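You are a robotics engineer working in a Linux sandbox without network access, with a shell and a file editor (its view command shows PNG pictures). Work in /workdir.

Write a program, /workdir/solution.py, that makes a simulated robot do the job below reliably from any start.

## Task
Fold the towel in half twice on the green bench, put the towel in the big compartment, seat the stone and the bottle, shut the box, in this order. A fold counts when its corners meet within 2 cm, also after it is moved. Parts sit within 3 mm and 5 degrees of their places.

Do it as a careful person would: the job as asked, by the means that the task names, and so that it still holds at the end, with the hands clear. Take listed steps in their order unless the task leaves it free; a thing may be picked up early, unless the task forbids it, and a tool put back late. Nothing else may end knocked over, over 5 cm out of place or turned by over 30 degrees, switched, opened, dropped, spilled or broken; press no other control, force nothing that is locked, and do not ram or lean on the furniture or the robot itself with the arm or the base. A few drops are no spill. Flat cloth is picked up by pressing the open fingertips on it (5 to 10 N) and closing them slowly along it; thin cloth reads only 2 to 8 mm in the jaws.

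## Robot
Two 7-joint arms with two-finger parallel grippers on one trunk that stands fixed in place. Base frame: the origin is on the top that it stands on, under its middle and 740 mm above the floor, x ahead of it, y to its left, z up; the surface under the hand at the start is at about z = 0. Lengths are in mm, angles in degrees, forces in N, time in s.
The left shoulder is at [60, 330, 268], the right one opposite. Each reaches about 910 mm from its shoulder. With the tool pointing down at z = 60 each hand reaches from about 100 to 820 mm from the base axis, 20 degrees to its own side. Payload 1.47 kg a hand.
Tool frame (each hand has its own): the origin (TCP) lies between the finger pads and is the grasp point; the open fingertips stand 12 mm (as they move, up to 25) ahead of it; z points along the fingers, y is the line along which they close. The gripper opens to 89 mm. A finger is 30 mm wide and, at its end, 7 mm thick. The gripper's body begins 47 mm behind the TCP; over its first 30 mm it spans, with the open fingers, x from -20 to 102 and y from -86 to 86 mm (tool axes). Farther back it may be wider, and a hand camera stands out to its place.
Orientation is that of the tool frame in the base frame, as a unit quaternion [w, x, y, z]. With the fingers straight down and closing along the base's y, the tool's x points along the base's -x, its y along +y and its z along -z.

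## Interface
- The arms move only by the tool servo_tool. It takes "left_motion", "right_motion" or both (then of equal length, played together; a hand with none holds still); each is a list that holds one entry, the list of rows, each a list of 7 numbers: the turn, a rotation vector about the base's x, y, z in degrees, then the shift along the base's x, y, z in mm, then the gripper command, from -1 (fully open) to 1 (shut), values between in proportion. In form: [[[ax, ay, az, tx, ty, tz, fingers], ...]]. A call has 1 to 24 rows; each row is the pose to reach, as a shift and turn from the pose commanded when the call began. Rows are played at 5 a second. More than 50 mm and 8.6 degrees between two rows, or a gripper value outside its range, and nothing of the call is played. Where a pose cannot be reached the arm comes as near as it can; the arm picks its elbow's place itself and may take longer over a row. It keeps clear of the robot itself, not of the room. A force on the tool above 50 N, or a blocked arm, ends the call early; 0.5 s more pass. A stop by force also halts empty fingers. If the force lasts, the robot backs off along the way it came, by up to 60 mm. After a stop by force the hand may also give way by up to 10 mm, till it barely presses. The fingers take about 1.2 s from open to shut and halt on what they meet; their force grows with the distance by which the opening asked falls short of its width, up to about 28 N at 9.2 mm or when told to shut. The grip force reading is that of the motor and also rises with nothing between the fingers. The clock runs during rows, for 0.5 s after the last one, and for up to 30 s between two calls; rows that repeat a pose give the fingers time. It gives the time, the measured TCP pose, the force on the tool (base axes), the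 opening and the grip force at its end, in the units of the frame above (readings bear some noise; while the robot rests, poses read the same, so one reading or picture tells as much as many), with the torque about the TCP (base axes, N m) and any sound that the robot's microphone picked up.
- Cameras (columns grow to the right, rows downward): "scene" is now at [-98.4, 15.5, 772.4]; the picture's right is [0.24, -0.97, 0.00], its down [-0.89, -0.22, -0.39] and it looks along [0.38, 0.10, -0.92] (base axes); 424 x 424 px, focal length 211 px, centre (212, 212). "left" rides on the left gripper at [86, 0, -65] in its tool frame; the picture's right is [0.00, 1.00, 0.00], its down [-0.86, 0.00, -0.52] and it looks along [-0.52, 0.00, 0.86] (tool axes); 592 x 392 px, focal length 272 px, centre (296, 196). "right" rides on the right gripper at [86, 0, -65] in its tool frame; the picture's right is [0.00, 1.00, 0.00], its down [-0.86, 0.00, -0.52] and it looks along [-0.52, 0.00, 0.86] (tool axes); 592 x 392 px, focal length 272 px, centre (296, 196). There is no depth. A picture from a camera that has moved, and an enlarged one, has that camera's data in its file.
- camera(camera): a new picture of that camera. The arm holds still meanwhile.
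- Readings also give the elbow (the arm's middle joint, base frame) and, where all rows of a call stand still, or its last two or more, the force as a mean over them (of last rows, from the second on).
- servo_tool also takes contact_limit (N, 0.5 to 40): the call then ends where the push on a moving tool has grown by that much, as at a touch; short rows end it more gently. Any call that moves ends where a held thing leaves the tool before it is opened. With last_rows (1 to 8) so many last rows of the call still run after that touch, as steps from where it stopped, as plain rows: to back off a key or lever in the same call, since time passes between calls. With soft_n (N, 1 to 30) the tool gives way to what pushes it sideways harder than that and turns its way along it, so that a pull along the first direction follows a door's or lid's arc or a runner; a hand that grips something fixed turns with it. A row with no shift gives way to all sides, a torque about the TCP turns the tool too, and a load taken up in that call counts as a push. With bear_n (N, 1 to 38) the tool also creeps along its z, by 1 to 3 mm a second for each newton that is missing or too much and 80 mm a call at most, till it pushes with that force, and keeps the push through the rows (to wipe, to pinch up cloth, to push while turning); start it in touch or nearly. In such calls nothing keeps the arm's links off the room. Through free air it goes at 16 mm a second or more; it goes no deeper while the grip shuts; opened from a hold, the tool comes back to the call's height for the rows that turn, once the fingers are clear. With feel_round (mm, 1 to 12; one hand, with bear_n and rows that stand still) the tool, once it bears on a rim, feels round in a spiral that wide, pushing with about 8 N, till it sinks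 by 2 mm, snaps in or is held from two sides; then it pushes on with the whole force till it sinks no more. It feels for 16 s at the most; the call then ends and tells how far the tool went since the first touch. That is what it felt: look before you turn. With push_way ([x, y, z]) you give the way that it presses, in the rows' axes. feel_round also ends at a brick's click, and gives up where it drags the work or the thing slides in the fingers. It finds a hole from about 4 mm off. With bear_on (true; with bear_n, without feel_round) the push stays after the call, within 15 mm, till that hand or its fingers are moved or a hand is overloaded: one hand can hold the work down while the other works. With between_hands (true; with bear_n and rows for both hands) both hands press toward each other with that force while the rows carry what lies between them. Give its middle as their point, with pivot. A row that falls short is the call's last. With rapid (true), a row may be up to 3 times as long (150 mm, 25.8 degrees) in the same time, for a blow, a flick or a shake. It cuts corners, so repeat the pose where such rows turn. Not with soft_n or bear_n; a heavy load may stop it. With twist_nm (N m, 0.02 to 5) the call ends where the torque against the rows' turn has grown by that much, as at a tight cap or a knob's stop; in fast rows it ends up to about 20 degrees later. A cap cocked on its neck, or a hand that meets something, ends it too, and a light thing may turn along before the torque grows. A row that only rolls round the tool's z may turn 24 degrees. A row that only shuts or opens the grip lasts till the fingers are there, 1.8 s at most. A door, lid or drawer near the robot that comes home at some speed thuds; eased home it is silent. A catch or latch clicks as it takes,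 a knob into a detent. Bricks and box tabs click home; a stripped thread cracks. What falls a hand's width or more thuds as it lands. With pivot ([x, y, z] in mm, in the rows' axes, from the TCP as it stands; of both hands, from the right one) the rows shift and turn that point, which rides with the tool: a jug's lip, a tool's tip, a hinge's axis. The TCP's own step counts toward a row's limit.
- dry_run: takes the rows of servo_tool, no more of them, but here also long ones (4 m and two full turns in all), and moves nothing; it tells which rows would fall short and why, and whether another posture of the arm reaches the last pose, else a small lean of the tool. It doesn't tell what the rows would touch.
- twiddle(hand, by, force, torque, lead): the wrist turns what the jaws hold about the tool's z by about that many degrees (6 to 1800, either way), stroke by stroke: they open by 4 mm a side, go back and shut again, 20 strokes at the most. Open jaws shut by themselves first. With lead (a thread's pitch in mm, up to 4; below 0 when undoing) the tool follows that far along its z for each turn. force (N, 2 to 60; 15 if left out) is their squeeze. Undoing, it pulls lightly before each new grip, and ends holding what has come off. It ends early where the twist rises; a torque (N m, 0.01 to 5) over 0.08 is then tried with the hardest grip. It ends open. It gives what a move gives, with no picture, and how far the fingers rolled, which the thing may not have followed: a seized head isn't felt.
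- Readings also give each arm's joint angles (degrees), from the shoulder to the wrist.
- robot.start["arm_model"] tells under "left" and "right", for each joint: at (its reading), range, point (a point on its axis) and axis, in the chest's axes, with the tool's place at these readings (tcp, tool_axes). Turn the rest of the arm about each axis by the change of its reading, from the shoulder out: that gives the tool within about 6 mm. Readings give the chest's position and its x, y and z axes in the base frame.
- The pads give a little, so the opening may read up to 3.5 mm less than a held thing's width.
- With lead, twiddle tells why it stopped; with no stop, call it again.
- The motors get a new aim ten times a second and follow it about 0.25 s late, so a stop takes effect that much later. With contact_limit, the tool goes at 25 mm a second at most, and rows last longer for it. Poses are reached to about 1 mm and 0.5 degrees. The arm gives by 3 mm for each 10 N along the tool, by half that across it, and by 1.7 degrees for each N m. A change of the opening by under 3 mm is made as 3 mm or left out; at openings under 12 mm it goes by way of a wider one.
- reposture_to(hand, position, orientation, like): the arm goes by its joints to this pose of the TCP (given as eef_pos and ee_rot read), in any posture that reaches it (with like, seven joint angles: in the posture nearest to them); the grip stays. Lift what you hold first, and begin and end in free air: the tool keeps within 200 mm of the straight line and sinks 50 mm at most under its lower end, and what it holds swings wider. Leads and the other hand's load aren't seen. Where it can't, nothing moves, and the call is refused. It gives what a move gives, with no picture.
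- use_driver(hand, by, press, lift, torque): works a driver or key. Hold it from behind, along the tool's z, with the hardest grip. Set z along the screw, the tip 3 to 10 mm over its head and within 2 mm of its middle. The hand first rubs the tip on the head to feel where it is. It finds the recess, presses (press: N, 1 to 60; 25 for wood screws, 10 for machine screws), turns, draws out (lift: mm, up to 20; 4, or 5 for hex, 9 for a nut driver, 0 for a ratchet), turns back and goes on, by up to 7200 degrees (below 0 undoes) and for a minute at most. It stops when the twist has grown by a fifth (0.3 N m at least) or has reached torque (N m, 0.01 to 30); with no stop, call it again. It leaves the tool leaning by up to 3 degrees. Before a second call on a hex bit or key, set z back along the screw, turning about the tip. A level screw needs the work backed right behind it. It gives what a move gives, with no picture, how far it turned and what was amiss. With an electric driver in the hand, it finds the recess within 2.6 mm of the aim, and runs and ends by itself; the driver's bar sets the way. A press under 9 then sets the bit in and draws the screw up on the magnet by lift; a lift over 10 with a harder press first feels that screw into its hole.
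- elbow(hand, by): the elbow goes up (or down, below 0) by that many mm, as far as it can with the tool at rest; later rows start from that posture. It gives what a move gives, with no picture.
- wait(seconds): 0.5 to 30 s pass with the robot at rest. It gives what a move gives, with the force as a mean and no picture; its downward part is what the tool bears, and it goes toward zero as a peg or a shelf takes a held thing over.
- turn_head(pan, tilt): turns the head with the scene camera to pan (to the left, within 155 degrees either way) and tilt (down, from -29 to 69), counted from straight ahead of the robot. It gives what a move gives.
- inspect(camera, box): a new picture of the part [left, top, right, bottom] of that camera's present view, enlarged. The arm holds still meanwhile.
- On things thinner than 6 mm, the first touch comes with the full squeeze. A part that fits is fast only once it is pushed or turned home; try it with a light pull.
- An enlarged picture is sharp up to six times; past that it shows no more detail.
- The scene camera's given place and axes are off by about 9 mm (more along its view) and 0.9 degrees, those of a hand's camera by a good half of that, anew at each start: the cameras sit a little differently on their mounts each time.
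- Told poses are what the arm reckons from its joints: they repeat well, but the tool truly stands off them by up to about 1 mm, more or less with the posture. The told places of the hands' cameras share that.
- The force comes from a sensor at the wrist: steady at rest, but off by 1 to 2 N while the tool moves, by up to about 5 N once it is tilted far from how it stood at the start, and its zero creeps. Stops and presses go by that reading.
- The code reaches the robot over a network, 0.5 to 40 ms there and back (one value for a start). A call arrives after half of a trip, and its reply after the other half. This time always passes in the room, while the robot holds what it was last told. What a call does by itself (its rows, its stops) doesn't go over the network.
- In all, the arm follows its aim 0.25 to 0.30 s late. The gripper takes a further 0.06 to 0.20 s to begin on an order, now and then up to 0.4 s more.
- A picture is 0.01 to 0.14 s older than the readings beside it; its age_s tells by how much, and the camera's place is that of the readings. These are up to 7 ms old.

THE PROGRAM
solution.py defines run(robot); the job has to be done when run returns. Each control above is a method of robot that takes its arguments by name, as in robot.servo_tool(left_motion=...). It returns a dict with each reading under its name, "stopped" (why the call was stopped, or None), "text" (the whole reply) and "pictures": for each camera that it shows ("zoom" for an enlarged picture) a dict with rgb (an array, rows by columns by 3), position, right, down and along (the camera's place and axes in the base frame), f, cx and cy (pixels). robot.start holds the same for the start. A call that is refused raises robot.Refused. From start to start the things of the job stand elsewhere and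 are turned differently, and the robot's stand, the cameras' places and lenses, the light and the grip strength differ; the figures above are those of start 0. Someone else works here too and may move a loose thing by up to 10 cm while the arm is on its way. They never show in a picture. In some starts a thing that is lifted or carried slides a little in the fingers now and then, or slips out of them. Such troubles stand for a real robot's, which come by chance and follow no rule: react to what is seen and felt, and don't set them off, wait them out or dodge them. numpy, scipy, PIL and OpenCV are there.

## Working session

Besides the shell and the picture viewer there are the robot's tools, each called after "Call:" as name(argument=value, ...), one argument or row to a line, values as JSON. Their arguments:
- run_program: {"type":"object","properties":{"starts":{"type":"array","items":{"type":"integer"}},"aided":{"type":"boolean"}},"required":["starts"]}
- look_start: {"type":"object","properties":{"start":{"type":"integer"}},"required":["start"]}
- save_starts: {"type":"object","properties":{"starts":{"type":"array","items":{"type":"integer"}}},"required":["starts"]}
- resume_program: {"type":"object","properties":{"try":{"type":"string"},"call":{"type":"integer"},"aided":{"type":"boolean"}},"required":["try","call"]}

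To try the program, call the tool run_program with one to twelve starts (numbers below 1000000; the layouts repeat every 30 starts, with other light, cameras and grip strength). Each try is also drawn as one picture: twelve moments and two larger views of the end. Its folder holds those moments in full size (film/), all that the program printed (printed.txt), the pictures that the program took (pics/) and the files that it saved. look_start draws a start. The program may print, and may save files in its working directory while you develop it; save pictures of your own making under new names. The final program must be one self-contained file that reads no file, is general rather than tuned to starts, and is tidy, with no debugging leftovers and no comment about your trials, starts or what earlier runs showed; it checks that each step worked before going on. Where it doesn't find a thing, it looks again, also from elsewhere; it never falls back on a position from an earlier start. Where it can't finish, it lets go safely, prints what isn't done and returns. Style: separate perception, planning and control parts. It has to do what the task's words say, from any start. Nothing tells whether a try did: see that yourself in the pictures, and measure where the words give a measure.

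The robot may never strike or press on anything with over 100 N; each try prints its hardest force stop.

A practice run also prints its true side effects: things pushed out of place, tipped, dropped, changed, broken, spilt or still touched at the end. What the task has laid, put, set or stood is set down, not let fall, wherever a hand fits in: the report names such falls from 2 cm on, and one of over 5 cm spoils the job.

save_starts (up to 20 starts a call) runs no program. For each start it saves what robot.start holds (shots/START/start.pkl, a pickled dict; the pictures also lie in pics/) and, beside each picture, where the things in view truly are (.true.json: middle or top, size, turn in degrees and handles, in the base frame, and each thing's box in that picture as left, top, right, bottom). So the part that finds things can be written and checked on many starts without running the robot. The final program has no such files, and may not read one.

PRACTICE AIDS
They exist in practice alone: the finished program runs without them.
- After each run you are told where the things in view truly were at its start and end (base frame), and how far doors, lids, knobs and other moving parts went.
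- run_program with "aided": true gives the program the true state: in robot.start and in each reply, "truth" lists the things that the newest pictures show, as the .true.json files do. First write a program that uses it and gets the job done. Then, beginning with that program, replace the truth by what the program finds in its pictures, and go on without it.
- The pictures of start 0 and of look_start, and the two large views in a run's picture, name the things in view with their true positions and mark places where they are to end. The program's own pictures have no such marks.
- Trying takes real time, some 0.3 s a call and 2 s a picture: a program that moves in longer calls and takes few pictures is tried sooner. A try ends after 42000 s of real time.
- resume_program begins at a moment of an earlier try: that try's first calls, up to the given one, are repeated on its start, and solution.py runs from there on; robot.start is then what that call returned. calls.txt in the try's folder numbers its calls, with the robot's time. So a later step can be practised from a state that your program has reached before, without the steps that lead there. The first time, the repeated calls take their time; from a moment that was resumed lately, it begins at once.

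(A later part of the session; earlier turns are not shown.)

```bash
cd /workdir && sed -n 401,764p src/g_strokes.py
```

```text
    sequel: "Course" = None

    def sweeps(self, towel, points):
        """How far points lie from the part of the bench that the towel and the jaws pass over."""
        def jaw_at(state, opening):
            return self.stance[0].pose(state[0], opening).outward(gripper_points(opening))[:36, :2]

        sheet, ring = [placed(self.station, *corner)[:2] for corner in self.stroke.sheet.corners()], direction(np.arange(0, 360, 45))
        spots = [jaw_at(self.carry[0], 56.0)]
        if self.stroke.kind == "flip":
            spots += [sheet, jaw_at(self.lay[-1], FULL_OPENING), self.stroke.tips(self.station)[0][:2] + 50 * ring]
        elif self.stroke.kind == "stow":
            spots.append(self.carry[2][0, :2] + 90 * ring)
        elif self.stroke is SHIFT:
            frames = np.r_[self.carry[0], glide(self.carry + self.lay, 40.0)[:, 0]][:, :3]
            spots += [moved(at_height(point, 0.0), frames[0], frames)[:, :2] for point in towel.outline[::20]]
        elif self.stroke is SPREAD:
            spots += [towel.outline, self.carry[-2][0, :2] + 45 * ring, sheet]
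        else:
            spots = [*spots, towel.outline, self.meeting.top[:2] + 40 * ring] if self.meeting else [sheet]
        hull = cv2.convexHull(np.concatenate(spots).astype(np.float32))[:, 0]
        normals = -left_of(unit(np.roll(hull, -1, 0) - hull))
        gaps = (points @ normals.T - (hull * normals).sum(1)).max(-1)
        return np.minimum(gaps, self.sequel.sweeps(towel, points)) if self.sequel else gaps

    @property
    def ends_at_berth(self):
        return self.stroke is SHIFT and self.sequel is not None

    @property
    def brink(self):
        """The frame on the bench's edge at which a scoop is made."""
        return placed(self.carry[0][0], OVERHANG - SCOOP_DEPTH)

    def fitted_to(self, brink):
        """This shift and the scoop after it, for a bench whose edge turns out to lie at the frame `brink`."""
        def fitted(states):
            return [np.r_[moved(state[0], scoop.brink, brink), state[0, 3:]][None] for state in states]

        scoop = self.sequel
        sequel = replace(scoop, carry=fitted(scoop.carry[:3]) + scoop.carry[3:])
        if scoop.stroke.kind == "flip":
            sequel = replace(scoop, station=moved(scoop.station, scoop.brink, brink), carry=fitted(scoop.carry), lay=fitted(scoop.lay))
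        return replace(self, station=moved(self.station, scoop.brink, brink), lay=fitted(self.lay), sequel=sequel)


def spanned(state, span):
    """The state of two jaws with them that far apart."""
    middle = state[:, :2].mean(0)
    return np.c_[middle + unit(state[:, :2] - middle) * span / 2, state[:, 2:]]


def halving_states(course, station, grips):
    """The jaws' states on the way of a halving, for fingertips that hold at (depth, inset) from their corners."""
    states = []
    for key, planned, slope in zip(HALVE.way, [course.carry[-1], *course.lay], (90, 90, 100, 135, 95, 55, 25, 0)):
        keys = [key + (depth - 12.0) * direction(-slope) for depth, _ in grips]
        states.append(np.array([(*placed(station, along, side * (HALF_SIDE - inset)), height, own[4])
                                for (along, height), (_, inset), side, own in zip(keys, grips, (1, -1), planned)]))
    return states


def compartment_of(box):
    return replace(COMPARTMENT, centre=box.pose.outward(at_height(COMPARTMENT.centre, 0.0))[:2], yaw=box.yaw)


class StrokePlanner:
    """Finds for a hold the hands and the station from which the later strokes can be made too."""

    SHIFTING, IN_THE_WAY = 16.0, {"stone": 5.0, "bottle": 5.0, "lid": 8.0}
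    RUNS, HANDLE_TURNS = np.arange(0.0, 441.0, 40.0), (90.0, 0.0, 45.0, -45.0)

    def __init__(self, room, box, edges):
        room = room.without("towel", *SEATS)
        self.box, self.compartment, self.room = box.prism, compartment_of(box), room.with_open_box()
        self.grid = Grid(room.bench.centre, np.ptp(room.bench.corners(), axis=0) / 2 + 60, 8.0)
        self.clearance = room.clearance(self.grid.points)
        self.edges = edges[self._lane(edges, np.arange(30, 211, 30)).min(0) > 0]
        self.frames, self.stations, self.meetings, self.berths = {}, {}, {}, {}

    def _lane(self, edges, depths):
        """The room beside a folded towel that lies these depths in from the edges."""
        return np.array([np.min([self.grid.read(self.clearance, placed(edges, depth, aside), -99.0) for aside in (-78, -26, 26, 78)], axis=0)
                         for depth in depths])

    @cached_property
    def pushing(self):
        """For each of the runs and each edge: the cost of sliding a folded towel that far straight out to it."""
        handles = np.concatenate([placed(self.edges, 56.0 + run) for run in self.RUNS])
        costs = [self._passing(stance, [(handles + [0, 0, turned], 0.0, 0.0, SHIFT.opening)]).reshape(len(self.RUNS), -1)
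                 for stance, turned in itertools.product(SHIFT.stances, self.HANDLE_TURNS[:2])]
        return np.maximum.accumulate(costs, 1).min(0) + tightness(2 * np.minimum.accumulate(self._lane(self.edges, 40.0 + self.RUNS)))

    def _berths(self, stroke):
        """The berths for a scooped stroke, the (stance, tilts) pairs that may make it, and for each pair its cost at each berth."""
        if stroke not in self.berths:
            berths, pairs = placed(self.edges, -OVERHANG, -stroke.sheet.centre[1]), list(itertools.product(stroke.stances, stroke.tilts))
            costs = np.array([self._scooping(stroke, berths, *pair) for pair in pairs])
            costs += tightness(5 * self._lane(self.edges, np.arange(40.0, stroke.length, 30.0)).min(0))
            if stroke.kind == "flip":
                costs += np.min([self._costs(hold) for hold in stroke.next_holds(berths)], axis=0).clip(max=200.0) / 4
            self.berths[stroke] = berths, pairs, costs - costs.min(initial=999.0)
        return self.berths[stroke]

    def _scooping(self, stroke, berths, stance, tilts):
        """What it costs a stance to scoop the towel up at these berths and to lay it down."""
        keys = [(12.0, 60.0, tilts[0], FULL_OPENING), (56.0, 0.0, tilts[0], FULL_OPENING), (SCOOP_DEPTH, 95.0, tilts[0], 3.0)]
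        keys += [(*key, 3.0) for key in stroke.scoop_keys(*tilts)[::4 if stroke.kind == "flip" else 3]]
        if stroke.kind == "flip":
            keys.append((stroke.length, 60.0, tilts[1], 30.0))
            laying = self.feeling(stance[0].reversed, placed(berths, stroke.length, 0.0, 180.0), -stroke.side)
        else:
            laying = self._workable(stroke, stance)[1].min(initial=np.inf)
        return self._passing(stance, [(*stroke.frames(berths, along), *rest) for along, *rest in keys]) + laying + stroke.tilts.index(tilts)

    def feeling(self, jaw, frames, side):
        """What it costs a jaw to feel the tips of a twice folded towel that lies to that side of these frames."""
        keys = [(placed(frames, along, aside * side), height, -12.0, 3.0) for along, aside, height in ((12, 4, 12), (12, -25, 85))]
        return self._passing((replace(jaw, lean=0.0),), keys) / 2

    def _meeting(self, pinch, jaw):
        """Where the hands meet after a pinch: with room for the arms, and over a clear part of the bench."""
        if (pinch, jaw) not in self.meetings:
            meetings = [Meeting.after(pinch, jaw, (x, y, 480.0), swing)
                        for x, y, swing in itertools.product((350, 385, 420), range(-120, 121, 60), (0.0, 14.0, -14.0))]
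            self.meetings[pinch, jaw] = min(meetings, key=lambda meeting: tightness(meeting.margin(self.room) / 1.5)
                                            - min(self.room.clearance(meeting.top[:2]), 120) / 60)
        return self.meetings[pinch, jaw]

    @staticmethod
    def _sheets(stroke, frames):
        return np.stack([placed(frames, *point)[..., :2] for point in stroke.sheet.lattice(50)], -2)

    def _free_frames(self, stroke):
        """The stations at which the cloth has room, how much, and the cost of the strokes that would follow."""
        if stroke.kind == "stow":
            middles = np.array([(*self.compartment.centre, self.compartment.yaw + turned) for turned in range(0, 360, 90)])
            return placed(middles, -64.0, -68.0 * stroke.side), np.full(4, 99.0), np.zeros(4)
        frames = np.array(list(itertools.product(range(0, 680, 22), range(-506, 507, 22), range(0, 360, 15))), float)
        middles = placed(frames, stroke.sheet.centre[0])[:, :2]
        frames = frames[np.max([norm(middles - SHOULDER[hand][:2]) for hand in HANDS], axis=0) < 760]
        inland = np.minimum(self.clearance, -self.room.bench.distance(self.grid.points) - 28)
        margins = self.grid.read(inland, self._sheets(stroke, frames), -99.0).min(1)
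        free = np.flatnonzero(margins > 0)
        free = free[np.linspace(0, len(free) - 1, min(len(free), 2500)).astype(int)]
        onward = np.array([self._costs(hold) for hold in stroke.next_holds(frames[free])])
        onward = np.minimum(onward - onward.min(initial=999.0), 2 * self.SHIFTING)
        return frames[free], margins[free], onward.min(0)

    def _workable(self, stroke, stance):
        """The stations at which a stance can make a stroke, their costs and the hands' difference in winding."""
        if stroke not in self.frames:
            self.frames[stroke] = self._free_frames(stroke)
        if (stroke, stance) not in self.stations:
            (frames, margins, onward), first = self.frames[stroke], None
            for key in ((stroke.way[-1][0] - stroke.release[1], 45.0), *stroke.way[::-1]):
                _, margin, winding = self._poise_at(stroke, stance, frames, key)
                first = winding if first is None else first
                keep = (margin > 0) & (winding == first).all(0)
                frames, margins, onward, first = frames[keep], np.minimum(margins, margin)[keep], onward[keep], first[:, keep]
            if stroke.kind == "stow" and len(frames):
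                ways = np.moveaxis([self._poise_at(stroke, stance, frames, key)[0] for key in stroke.way], 2, 0)
                margins = np.minimum(margins, [way_margin(stance, postures_at(stance, way[0]), way, self.room) - 3 for way in ways])
                onward = self.feeling(*stance, frames, stroke.side).clip(max=20.0)
            self.stations[stroke, stance] = frames, tightness(margins) + onward, first[0] - first[-1]
        return self.stations[stroke, stance]

    def _poise_at(self, stroke, stance, frames, key):
        along, height = key
        tilts, opening = (TILTS, 3.0) if height > 50 else ({"spread": TILTS[:3], "halve": (20.0, 5.0), "stow": (0.0, 15.0, -15.0)}[stroke.kind], 30.0)
        if stroke is HALVE and key == HALVE.way[SIGHTING]:
            tilts = TILTS[::2]
        return poise(stance, stroke.frames(frames, along), height, tilts, self.room, opening)

    def _passing(self, stance, keys):
        """What it costs a hand to pass one (frames, height, tilt, opening) after another."""
        _, margins, turns = zip(*(poise(stance, [frames], height, [tilt], self.room, opening) for frames, height, tilt, opening in keys))
        return tightness(np.min(margins, axis=0) * (np.ptp(turns, axis=0)[0] == 0)) + stance[0].lean / 8

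    def _taking(self, hold, stance):
        """For holds with arrays of frames: the jaws' first states, and what it costs a stance to make the stroke."""
        stroke = hold.stroke
        bitten, margin, winding = poise(stance, hold.bites, 0.0, TILTS[:1], self.room, stroke.opening + 6)
        states = [bitten]
        for *place, height in stroke.lifts:
            lifted, good = bitten.copy(), margin > 0
            lifted[:, good], high, high_winding = poise(stance, [placed(hold.bites[0][good], *place)], height, TILTS, self.room)
            margin[good] = np.where((high_winding == winding[:, good]).all(0), np.minimum(margin[good], high), 0.0)
            states.append(lifted)
        return states, tightness(margin) + (0.0 if stroke.kind == "pinch" else self._workable(stroke, stance)[1].min(initial=np.inf))

    def _crowding(self, points, loose, share=1.0):
        """The cost of the loose things that lie in the way of each set of points."""
        return sum(self.IN_THE_WAY[name] * (prism.distance(points).min(-1, initial=999) < share * BERTH[name]) for name, prism in loose.items())

    def _docking(self, hold, loose):
        """For a scoop's hold with an array of frames: the cost of each way by each berth, and whether one slide gets there."""
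        berths, _, costs = self._berths(hold.stroke)
        offsets, inwards = hold.bites[0][:, None] - berths, direction(berths[:, 2])
        run, aside, turned = (offsets[..., :2] * inwards).sum(-1), np.abs((offsets[..., :2] * left_of(inwards)).sum(-1)), np.abs(wrap(offsets[..., 2]))
        pushing = self.pushing[np.searchsorted(self.RUNS[:-1], run), np.arange(len(berths))]
        lined_up = (turned < 16) & (aside < 16) & (run < self.RUNS[-1]) & np.isfinite(pushing)
        ways = np.where(lined_up, pushing + run / 60, self.pushing[5] + 3 * self.SHIFTING + np.hypot(run - 200, aside) / 20) + turned / 12
        lanes = np.concatenate([self._sheets(hold.stroke, placed(berths, ahead)) for ahead in (0.0, 90.0)], -2)
        return ways + costs.min(0) + 2 * self._crowding(lanes, loose, 0.3), lined_up

    def _costs(self, hold, loose=None):
        """For holds with arrays of frames: the cost of the stroke in the best stance."""
        if hold.stroke.scooped:
            return self._docking(hold, loose or {})[0].min(1, initial=np.inf)
        return np.min([self._taking(hold, stance)[1] for stance in hold.stroke.stances], axis=0)

    def onward(self, stroke, stance, carry, joints, loose, dread=1.0):
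        """The best course for jaws that start from these postures and first pass the states `carry`, or None.

        `dread` weighs the cost of having loose things in the way.
        """
        frames, costs, twists = self._workable(stroke, stance)
        winding, sheets = windings(stance, carry[0], [joints[jaw.hand] for jaw in stance]), self._sheets(stroke, frames)
        costs = np.where(twists == winding[0] - winding[-1], costs + norm(frames[:, :2] - carry[0][0, :2]) / 150, np.inf)
        costs += dread * self._crowding(sheets, loose)
        for _ in range(12):
            if not np.isfinite(costs).any():
                break
            best = costs.argmin()
            keys = [self._poise_at(stroke, stance, frames[best:best + 1], key) for key in stroke.way]
            unwind = 360.0 * (keys[0][2][0, 0] - winding[0])
            lay = [states[:, 0] + [0, 0, unwind, 0, 0] for states, _, _ in keys]
            middle = glide([carry[-1], lay[0]], 10.0)
            middle = middle[len(middle) // 2]
            middle[:, 3] = lay[0][:, 3]
            leaving = np.c_[placed(lay[-1], -stroke.release[1]), lay[-1][:, 3:] + [60.0, 0]]
            for pull in (0.0, 0.3, 0.6):
                via = middle + np.r_[pull * ((420.0, 0.0) - middle[:, :2].mean(0)), 0, 0, 0]
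                if way_margin(stance, joints, [*carry, via, *lay, leaving], self.room) > 0:
                    return Course(stroke, stance, frames[best] + [0, 0, unwind], [*carry, via, lay[0]], lay[1:], costs[best])
            costs[(norm(frames[:, :2] - frames[best, :2]) < 40) & (np.abs(wrap(frames[:, 2] - frames[best, 2])) < 20)] = np.inf
        return None

    def halving(self, meeting, loose):
        """The best course on from a meeting of the hands, or None."""
        courses = [self.onward(HALVE, stance, [state], joints, loose) for stance, state, joints in meeting.hangs()]
        return min(filter(None, courses), key=lambda course: course.cost, default=None)

    def spreading(self, hand, top, loose):
        """A course that lays down a towel which hangs from a hand near `top`, or None."""
        stance = (Jaw(hand, SIDES[hand]),)
        for facing, tilt in itertools.product((180.0, 135.0, 225.0), (20.0, 0.0, 40.0, -20.0)):
            state = np.array([[*top[:2], facing, 420.0, tilt]])
            joints = postures_at(stance, state)
            if arm_margin(hand, joints[hand], self.room, 3.0) > 0 and (course := self.onward(SPREAD, stance, [state], joints, loose, dread=20.0)):
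                return course
        return None

    def _course(self, hold, stance, carry, loose):
        joints = postures_at(stance, carry[0])
        if hold.stroke.kind == "pinch":
            meeting = self._meeting(hold.stroke, *stance)
            sequel = way_margin(stance, joints, carry, self.room) > 0 and self.halving(meeting, loose)
            return sequel and Course(hold.stroke, stance, sequel.station, carry, [], sequel.cost, meeting, sequel)
        return self.onward(hold.stroke, stance, carry, joints, loose)

    def _scoop(self, stroke, berth, stance, tilts):
        """The course of a scooped stroke from a berth on, or None."""
        states = [stroke.state(berth, *key) for key in stroke.scoop_keys(*tilts)]
        joints = postures_at(stance, states[0])
        if way_margin(stance, joints, states, self.room) <= 0:
            return None
        return Course(stroke, stance, berth, states[:13], states[13:], 0.0) if stroke.kind == "flip" else self.onward(stroke, stance, states, joints, {})

    def _slides(self, start, steps, costs):
        """Courses that slide the towel, pressed at the frame `start`, by the best of some steps for each stance."""
        for stance, turned in itertools.product(SHIFT.stances, self.HANDLE_TURNS) if len(steps) else ():
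            totals = costs + self._passing(stance, [(start + part * steps + [0, 0, turned], 0.0, 0.0, SHIFT.opening) for part in (0, 0.5, 1)])
            totals[np.abs(steps[:, 2]) > (16 if stance[0].lean else 360)] = np.inf
            states = [np.r_[start + part * steps[totals.argmin()] + [0, 0, turned], 0.0, 0.0][None] for part in (0, 1)]
            if np.isfinite(totals.min()) and way_margin(stance, postures_at(stance, states[0]), states, self.room, SHIFT.opening) > 0:
                yield Course(SHIFT, stance, states[1][0, :3], states[:1], states[1:], totals.min())

    def _pushes(self, hold, loose):
        """Courses that slide the towel straight to a berth and scoop it up there."""
        stroke, (frame,) = hold.stroke, hold.bites
        berths, pairs, scooping = self._berths(stroke)
        (costs,), (lined_up,) = self._docking(replace(hold, bites=[frame[None]]), loose)
        for index in np.flatnonzero(lined_up & np.isfinite(costs)):
            for pair in np.argsort(scooping[:, index])[:np.isfinite(scooping[:, index]).sum()]:
                if sequel := self._scoop(stroke, berths[index], *pairs[pair]):
                    step = stroke.handle(berths[index]) - stroke.handle(frame)
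                    slides = self._slides(stroke.handle(frame), np.r_[step[:2], wrap(step[2])][None], costs[[index]])
                    yield from (replace(slide, sequel=sequel) for slide in slides)
                    break
                scooping[pair, norm(berths - berths[index]) < 45] = np.inf

    def _shifts(self, hold, towel, loose):
        """Courses that slide the towel to where a hold can be taken with room to spare."""
        if towel.overlaps(self.box):
            return []
        if hold.stroke.scooped:
            self._berths(hold.stroke)[2][:, self._docking(replace(hold, bites=[hold.bites[0][None]]), loose)[1][0]] += self.SHIFTING / 2
        start = np.r_[towel.prism.centre, hold.bites[0][2]]
        steps = np.array(list(itertools.product(range(-360, 361, 24), range(-360, 361, 24), range(-180, 181, 18))), float)
        steps[:, 2] += wrap(self.room.bench.yaw - start[2], 18.0)
        allowed, rim = -8.0 if hold.stroke.scooped else 30.0, at_height(towel.outline[::20], 0.0)

        def rims(part):
            return np.stack([moved(point, start, start + part * steps) for point in rim], 1)

        def squeeze(part):
            return -self.grid.read(self.clearance, rims(part), -99.0).min(1)

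        steps = steps[(squeeze(1.0) < allowed - 7 * hold.stroke.scooped) & (norm(steps) > 20)]
        first, *midway, last = (squeeze(part) for part in np.linspace(0, 1, 10))
        midway = np.max(midway, axis=0)
        costs = norm(steps[:, :2]) / 40 + np.abs(steps[:, 2]) / 16 + 0.2 * (midway.clip(0) + (last + 10).clip(0))
        costs += 2 * self._crowding(np.concatenate([rims(part) for part in (0.3, 0.6, 1.0)], 1), loose, 0.3)
        keep = midway < np.maximum(1.5 * allowed, first + 5)
        steps, costs = steps[keep], costs[keep]
        for slip in np.array([(0, 0, 0), (18, 18, 12), (-18, -18, 12), (18, -18, -12), (-18, 18, -12)]) / (1 + hold.stroke.scooped):
            costs = costs + self._costs(hold.moved(start, start + steps + slip), loose).clip(max=90.0 if any(slip) else np.inf) / (8 if any(slip) else 1.2)
            keep = np.argsort(costs)[:min(np.isfinite(costs).sum(), 400)]
            steps, costs = steps[keep], costs[keep]
        return self._slides(start, steps, costs * 0.75 + hold.cost)

    def courses(self, holds, towel, loose, shifts_made):
        """Courses for these holds or towards them, the most promising first. `loose` has the things that can be put aside."""
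        options = [(course.cost, None, None, course) for hold in holds if hold.stroke.scooped for course in self._pushes(hold, loose)]
        for stroke in {hold.stroke for hold in holds if not hold.stroke.scooped}:
            group = [hold for hold in holds if hold.stroke == stroke]
            for stance in stroke.stances:
                carry, costs = self._taking(Hold(stroke, list(np.swapaxes([hold.bites for hold in group], 0, 1))), stance)
                options += [(group[index].cost + costs[index], group[index], stance, [states[:, index] for states in carry])
                            for index in np.flatnonzero(np.isfinite(costs))]
        shifting = self.SHIFTING * (1 + shifts_made)
        options += [(hold.cost + shifting + 15, hold, None, None) for hold in sorted(holds, key=lambda hold: hold.cost)[:4]]
        while options:
            options.sort(key=lambda option: -option[0])
            cost, hold, stance, carry = options.pop()
            if hold is None:
                yield carry
            elif stance is None:
                options += [(course.cost + shifting, None, None, course) for course in self._shifts(hold, towel, loose)]
            elif course := self._course(hold, stance, carry, loose):
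                yield replace(course, cost=cost)


def plan_approach(course, room):
    """The posture just over the bite, or None if the arm cannot get there."""
    (jaw,), opening = course.stance, course.stroke.opening
    joints, idle = upright_posture(jaw.hand, jaw.pose(course.carry[0][0] + [0, 0, 0, 85.0, 0])), resting_posture(other(jaw.hand))
    refused = any(arm == jaw.hand and np.abs(joints - posture).max() < 2 for arm, posture in room.refused)
    if refused or min(arm_margin(jaw.hand, joints, room, opening), pair_margin({jaw.hand: joints})) <= 0:
        return None
    route = find_route(jaw.hand, resting_posture(jaw.hand), joints, lambda trial: posture_gap(jaw.hand, trial, room, idle, opening), room)
    return joints if route else None


def plan_parking(thing, course, towel, room):
    """A carry that takes a thing out of a course's way, and as far as can be out of the reach that the hands share."""
    def cost_of(points):
        shared = np.max([norm(points - SHOULDER[hand][:2]) for hand in HANDS], axis=0).min(1)
        return 0.3 * (850 - shared).clip(0) + 3 * (BERTH[thing.name] + 25 - course.sweeps(towel, points).min(1)).clip(0)

    carries = (plan_carry(thing, goals, costs, room) for goals, costs in free_poses(thing, room, cost_of))
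    return next((carry for carry in carries if carry), None)
```

```bash
cd /workdir && cat src/g_parts.py src/i_parts.py
```

```text
# ======================================================================================
# Planning: looking, and moving the rigid things
# ======================================================================================

HOVER = {"stone": 90.0, "bottle": 90.0, "lid": 110.0}
FINGER_ROOM = 26.0


def looking_posture(hand, target, distance, room, joints, avoid=None):
    """The posture nearest to `joints` in which the hand's camera looks at `target`, well away from the point `avoid`."""
    yaws, pitches = np.array(list(itertools.product(range(0, 360, 15), (22, 36, 8, -10)))).T
    axes = tool_axes(yaws, pitches)
    cameras = target - axes @ (distance * unit([-0.34, 0, 0.94]))
    postures = upright_posture(hand, Pose(cameras - axes @ [86.0, 0, -65.0], axes))
    margins = np.minimum(posture_gap(hand, postures, room, resting_posture(other(hand))) - 15, posture_margin(hand, postures, room) - 4)
    costs = (np.abs(postures - joints) @ [1, 1, 0, 1, 0.5, 0.5, 0.4]) + 6 * np.abs(pitches - 22)
    if avoid is not None:
        costs = costs + 15 * (0.45 * distance - norm(cameras - avoid)).clip(0)
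    return postures[np.argmin(np.where(margins > 0, costs, np.inf))] if margins.max() > 0 else None


def grips_of(thing, seating):
    """The ways to hold a thing: poses of the tool in the thing's axes, the widths held and a cost for each."""
    if seating and (thing.floor > 0 or not thing.upright):
        ways = []
    elif not thing.upright:
        ways = [(yaw, pitch, 45 if yaw % 180 else 28) for yaw in range(0, 360, 90) for pitch in range(-60, 61, 15)]
    elif thing.name != "stone":
        pitches = (0, 14, -14, 28, -28, 42, -42)[:5 if seating else 7]
        ways = itertools.product(range(0, 360, 15), pitches, [30 if thing.name == "lid" else 28])
    elif seating:
        ways = itertools.product((0, 180), (0, 8, -8, 16, -16), [25])
    else:
        ways = [(yaw, pitch, 75 if yaw % 180 else 25) for yaw in range(0, 360, 90) for pitch in range(-42, 43, 7)]
    yaws, pitches, widths = np.array(list(ways), float).reshape(-1, 3).T
    lowest = 17.0 if thing.name == "lid" else 14.0 if seating else 6.0
    tips = (lowest + 14.0 * np.abs(np.sin(np.radians(pitches))))[:, None] * UP
    axes = tool_axes(yaws, pitches)
    grips = Pose(tips - axes[..., 2] * tip_length(widths)[:, None], axes)
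    if not thing.upright:
        body = np.outer(widths == 28, [1, 0, 0]) * (8 * axes[:, :1, 2] - 7)
        grips = lying(np.zeros(2), 0).inverse().then(grips.shifted(body))
    return grips, widths, np.abs(pitches) + 0.4 * (widths - 25)


def access(hand, tools, room, opening, hover):
    """How well the hand gets down to each of these poses; positive where it can."""
    opening = np.minimum(opening, FULL_OPENING)
    points = gripper_points(opening)
    margins = [np.minimum(3 * things_gap(tools, points, [*room.prisms.values(), *FEET]), 40.0),
               40 * (things_gap(tools, points, [disc((0, 0), 2000.0)]) - 1.5), -400 * (tools.axes[..., 2, 2] + 0.4)]
    return np.min(margins + [posture_margin(hand, upright_posture(hand, tools.shifted(lift * UP)), room, opening)
                             for lift in (0.0, hover)], axis=0)


def seat_poses(name, box):
    """The poses in which a thing sits in its place; round and even things have several."""
    yaws = np.arange(0, 360, 15 if name == "bottle" else 180)
    return box.pose.then(Pose(np.tile(SEATS[name], (len(yaws), 1)), turn(2, yaws)))


@dataclass
class Carry:
    hand: str
    grip: Pose
    width: float
    goal: Pose
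    worth: float


def best_goal(name, hand, grip, width, goals, goal_costs, room):
    """The carry to the best of `goals` for a thing that is held in a given way, or None."""
    setting = access(hand, goals.then(grip), room.without(name).with_open_box(), width + 8, HOVER[name])
    worth = np.where(setting > 0, 2 * np.minimum(setting, 15) - goal_costs, -np.inf)
    return Carry(hand, grip, width, goals[worth.argmax()], worth.max()) if setting.max() > 0 else None


def plan_carry(thing, goals, goal_costs, room, seating=False):
    """The best hand and grip to take a thing to one of `goals`, or None."""
    grips, widths, costs = grips_of(thing, seating)
    beneath = [name for name, prism in room.prisms.items() if name != "box" and prism.distance(thing.centre) < 0]
    best = None
    for hand in HANDS if len(widths) else ():
        taking = access(hand, thing.pose.then(grips), room.without(thing.name, *beneath).with_open_box(),
                        widths + FINGER_ROOM, HOVER[thing.name])
        merits = taking - costs
        for index in sorted(np.flatnonzero(taking > 0), key=lambda index: -merits[index])[:4500 // len(goals.point)]:
            if best and best.worth >= merits[index] + 25 - np.min(goal_costs):
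                break
            carry = best_goal(thing.name, hand, grips[index], widths[index], goals, goal_costs - merits[index], room)
            if carry and (best is None or carry.worth > best.worth):
                best = carry
    return best


def plan_seating(thing, box, room):
    return plan_carry(thing, seat_poses(thing.name, box), 0.0, room, seating=True)


def free_poses(thing, room, cost_of):
    """Batches of (poses, costs) of a thing on free parts of the bench, the cheapest first.

    `cost_of` judges the points that the thing would cover. A bottle on its side may also stay so, at the last.
    """
    big = thing.name == "lid"
    yaws, spots = thing.yaw + np.arange(0, 360, 15 if big else 45), room.bench.lattice(20 if big else 35)
    spots, yaws = np.tile(spots, (len(yaws), 1)), np.repeat(yaws, len(spots))
    outline = Thing(thing.name, standing((0, 0), 0)).prism.lattice(32)
    points = spots[:, None] + outline @ np.swapaxes(turn(2, yaws)[:, :2, :2], 1, 2)
    clearance = room.without(thing.name).clearance(points).min(1)
    free = np.flatnonzero(clearance > (12 if big else 35))
    costs = np.full(len(spots), np.inf)
    costs[free] = cost_of(points[free]) - 0.3 * clearance[free].clip(max=40 if big else 80)
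    order = np.argsort(costs)[:min(len(free), 1200 if thing.upright else 300)]
    for rest in [standing] + [lying] * (not thing.upright):
        for batch in np.array_split(order, len(order) // 150 + 1) if len(order) else ():
            yield rest(spots[batch], yaws[batch]), costs[batch]


def handy_poses(thing, box, room):
    """Free poses that both hands reach well, above all the one that is nearer to the box."""
    near, far = sorted((point[:2] for point in SHOULDER.values()), key=lambda point: norm(point - box.centre))

    def cost_of(points):
        spots = points.mean(1)
        excess = [np.abs(norm(spots - near) - 430) - 110, np.abs(norm(spots - far) - 460) - 140, 200 - spots[:, 0]]
        return 0.2 * np.clip(excess, 0, None).sum(0)

    return free_poses(thing, room, cost_of)


def plan_relay(thing, box, room):
    """A carry to a spot on the bench, if possible one from which a hand can take the thing to its seat."""
    fallback = None
    for goals, costs in handy_poses(thing, box, room):
        carry = plan_carry(thing, goals, costs, room)
        if carry and plan_seating(Thing(thing.name, carry.goal), box, room):
            return carry
        fallback = fallback or carry
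    return fallback


class Packer:
    """Handles the stone, the bottle and the lid."""

    def __init__(self, place):
        self.place, self.arms, self.eyes = place, place.arms, place.eyes
        self.hand = self.name = self.hold = self.width = self.first_fit = None

    @property
    def held(self):
        return Thing(self.name, self.arms.pose(self.hand).then(self.hold))

    @property
    def holding(self):
        return self.name is not None and -4.0 < self.arms.width(self.hand) - self.width < 3.0

    def _check_grip(self):
        if not self.holding:
            raise Trouble(f"the {self.name} is not in the fingers")

    def _approach(self, name, plan):
        """Takes a hand over a thing till a second look, from there if it can be, bears out where it is. Returns the carry."""
        place, unmoved = self.place, False
        for _ in range(5):
            before = place.things[name]
            carry = plan(before)
            if carry is None:
                raise Trouble(f"no hand gets at the {name}")
            place.rest(other(carry.hand))
            place.rise(carry.hand)
            self.arms.grip({carry.hand: min(carry.width + FINGER_ROOM, FULL_OPENING)})
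            place.travel(carry.hand, before.pose.then(carry.grip).shifted(HOVER[name] * UP))
            if before.floor > 0:
                return carry
            seen = place.recognise(self.eyes.look(carry.hand), before)
            if unmoved and not seen:
                return carry
            now = place.things[name] if seen else place.measure(name)
            if name == "bottle" and before.upright and now.upright:
                now.pose.axes = before.pose.axes
            unmoved = norm(now.centre - before.centre) < 8 and abs(wrap(now.yaw - before.yaw)) < 8
            if unmoved and seen:
                return carry
        raise Trouble(f"the {name} is not seen clearly from above")

    def _take(self, name, plan):
        """Takes a thing as `plan(thing)` says and brings it over its goal, which is returned."""
        arms, carry = self.arms, self._approach(name, plan)
        hand, thing = carry.hand, self.place.things[name]
        arms.settle(hand, thing.pose.then(carry.grip).shifted(42.0 * UP))
        arms.shift(hand, -42.0 * UP, step=6.0, contact_limit=6.0)
        if arms.pose(hand).point[2] - thing.pose.then(carry.grip).point[2] > 8.0:
            raise Trouble(f"the fingers met something beside the {name}")
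        self.hand, self.name, self.width = hand, name, carry.width
        self.hold = carry.grip.inverse()
        arms.grip({hand: 0.0})
        self.hold.point[[0, 2]] = arms.pose(hand).inward(thing.pose.point)[[0, 2]]
        self._check_grip()
        self.first_fit = fit_held(self.eyes.look(hand), arms.pose(hand), self.held)
        arms.shift(hand, HOVER[name] * UP, step=20.0)
        self._check_grip()
        self.place.travel(hand, carry.goal.then(carry.grip).shifted(HOVER[name] * UP), self.held)
        return carry.goal

    def _look_at_hold(self):
        """Takes into account how the thing has slid in the fingers. Returns the picture."""
        self._check_grip()
        view, tool = self.eyes.look(self.hand), self.arms.pose(self.hand)
        slide = fit_held(view, tool, self.held, self.first_fit) - self.first_fit
        across_view = np.cross(slide[:3], unit(tool.inward(view.pose.point) - self.hold.point))
        if norm(across_view) > 0.7 or norm(slide[:3]) > 3.0 or norm(slide[3:]) > (0.6 if self.name == "lid" else 2.5):
            note("SLID", slide)
            self.hold = slid(self.hold, slide)
        return view

    def _height_over(self, goal):
        self._check_grip()
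        return self.held.pose.point[2] - goal.point[2]

    def _poise(self, goal, height):
        self.arms.settle(self.hand, goal.then(self.hold.inverse()).shifted(height * UP))

    def _lower(self, goal, beyond=6.0):
        """Brings the thing straight down towards `goal` till it touches."""
        self.arms.shift(self.hand, -(self._height_over(goal) + beyond) * UP, step=3.0, contact_limit=4.0)

    def _aim_at_pocket(self, goal):
        """Looks at the box from where the hand is. Returns the goal, moved as the box is seen to lie, or None."""
        known, view = self.place.things["box"], self._look_at_hold()
        box = known if self.name == "lid" else fit_pocket(view, known, self.held)
        if box is None:
            return None
        note("box again", box.centre - known.centre, box.yaw - known.yaw)
        self.place.things["box"] = box
        return box.pose.then(known.pose.inverse().then(goal))

    def _press_home(self, goal):
        """Feels for the seat if the thing bears on its rim, and presses it all the way down."""
        arms, hand = self.arms, self.hand
        rim = (HULLS["box"][:, 2].max() if self.name == "lid" else INSERT_TOP) - goal.point[2]
        for pushes_left in (2, 1, 0):
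            height = self._height_over(goal)
            note("high", height, arms.force(hand), self.held.pose.point - goal.point)
            if height < (1.0 if pushes_left else 2.5):
                return
            if height > rim + 2.5 or not pushes_left:
                raise Trouble(f"the {self.name} does not go into its place")
            way = {"feel_round": 4.0} if height > rim - 3.0 and pushes_left == 2 else {"soft_n": 1.5}
            arms.play({hand: [arms.aim[hand]] * 8}, bear_n=10.0, push_way=[0.0, 0.0, -1.0], **way)

    def _let_go(self):
        arms, hand, thing = self.arms, self.hand, self.held
        rest = standing if thing.upright or thing.name != "bottle" else lying
        self.place.things[self.name] = Thing(self.name, rest(thing.centre, thing.yaw, max(thing.floor, 0.0) * self.holding))
        self.name = None
        arms.grip({hand: min(arms.width(hand) + 9.0, FULL_OPENING)})
        arms.shift(hand, np.clip(190.0 - arms.aim[hand].point[2], 1.0, HOVER[thing.name]) * UP, step=30.0)

    def _set_down(self, goal):
        self._look_at_hold()
        self._poise(goal, 36.0)
        self._lower(goal, 15.0)
        self._let_go()

    def free_hand(self):
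        """After a mishap: sets down on a free spot what is still held, or else notes where it was lost."""
        place, arms, hand = self.place, self.arms, self.hand
        for _ in range(3):
            if not self.holding:
                break
            try:
                arms.shift(hand, max(HOVER[self.name] + 10 - self.held.floor, 1.0) * UP, step=20.0)
                grip = self.hold.inverse()
                carries = (best_goal(self.name, hand, grip, self.width, goals, costs, place.room)
                           for goals, costs in handy_poses(self.held, place.things["box"], place.room))
                goal = next((carry.goal for carry in carries if carry), place.things[self.name].pose)
                place.travel(hand, goal.then(grip).shifted(HOVER[self.name] * UP), self.held)
                self._set_down(goal)
            except Trouble:
                continue
        if self.holding:
            self._lower(standing(self.held.centre, 0.0))
        if self.name:
            self._let_go()

    def _sits(self, name):
        """Whether a look from above shows the thing in its seat."""
        box = self.place.things["box"]
        seat = Thing(name, seat_poses(name, box)[0])
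        view = self.place.look_at(at_height(box.centre, 40.0))
        if name == "lid":
            lid, support = fit_thing([view], "shut box", (*box.centre, box.yaw))
            return support > 0.8 and looks_right(view, Thing(name, lid.pose.at(seat.floor)))
        if self.place.recognise(view, box):
            seat = Thing(name, seat_poses(name, self.place.things["box"])[0])
        top = HULLS[name][HULLS[name][:, 2] == HULLS[name][:, 2].max()]
        shares = [share_of(view, "stone" if name == "stone" else "towel", seat.pose.outward(top * [part, part, 1])) for part in (0.3, 0.6)]
        return min(shares) > 0.7

    def put_aside(self, name, plan):
        """Moves a thing to the spot that `plan(thing)` finds for it."""
        try:
            self._set_down(self._take(name, plan))
        finally:
            self.free_hand()

    def seat(self, name):
        """One try at taking a thing from where it lies into its place in the box."""
        place = self.place

        def to_seat(thing):
            return plan_seating(thing, place.things["box"], place.room)

        for _ in range(3):
            if to_seat(place.measure(name)):
                break
            self.put_aside(name, lambda thing: plan_relay(thing, place.things["box"], place.room))
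        place.measure("box")
        try:
            goal = self._aim_at_pocket(self._take(name, to_seat))
            if goal is None:
                raise Trouble("the box is not where it was")
            self._poise(goal, 36.0)
            goal = self._aim_at_pocket(goal) or goal
            self._poise(goal, 20.0)
            self._lower(goal)
            self._press_home(goal)
            self._let_go()
        finally:
            self.free_hand()
        if not self._sits(name):
            raise Trouble(f"the {name} is not seen in its place")
```

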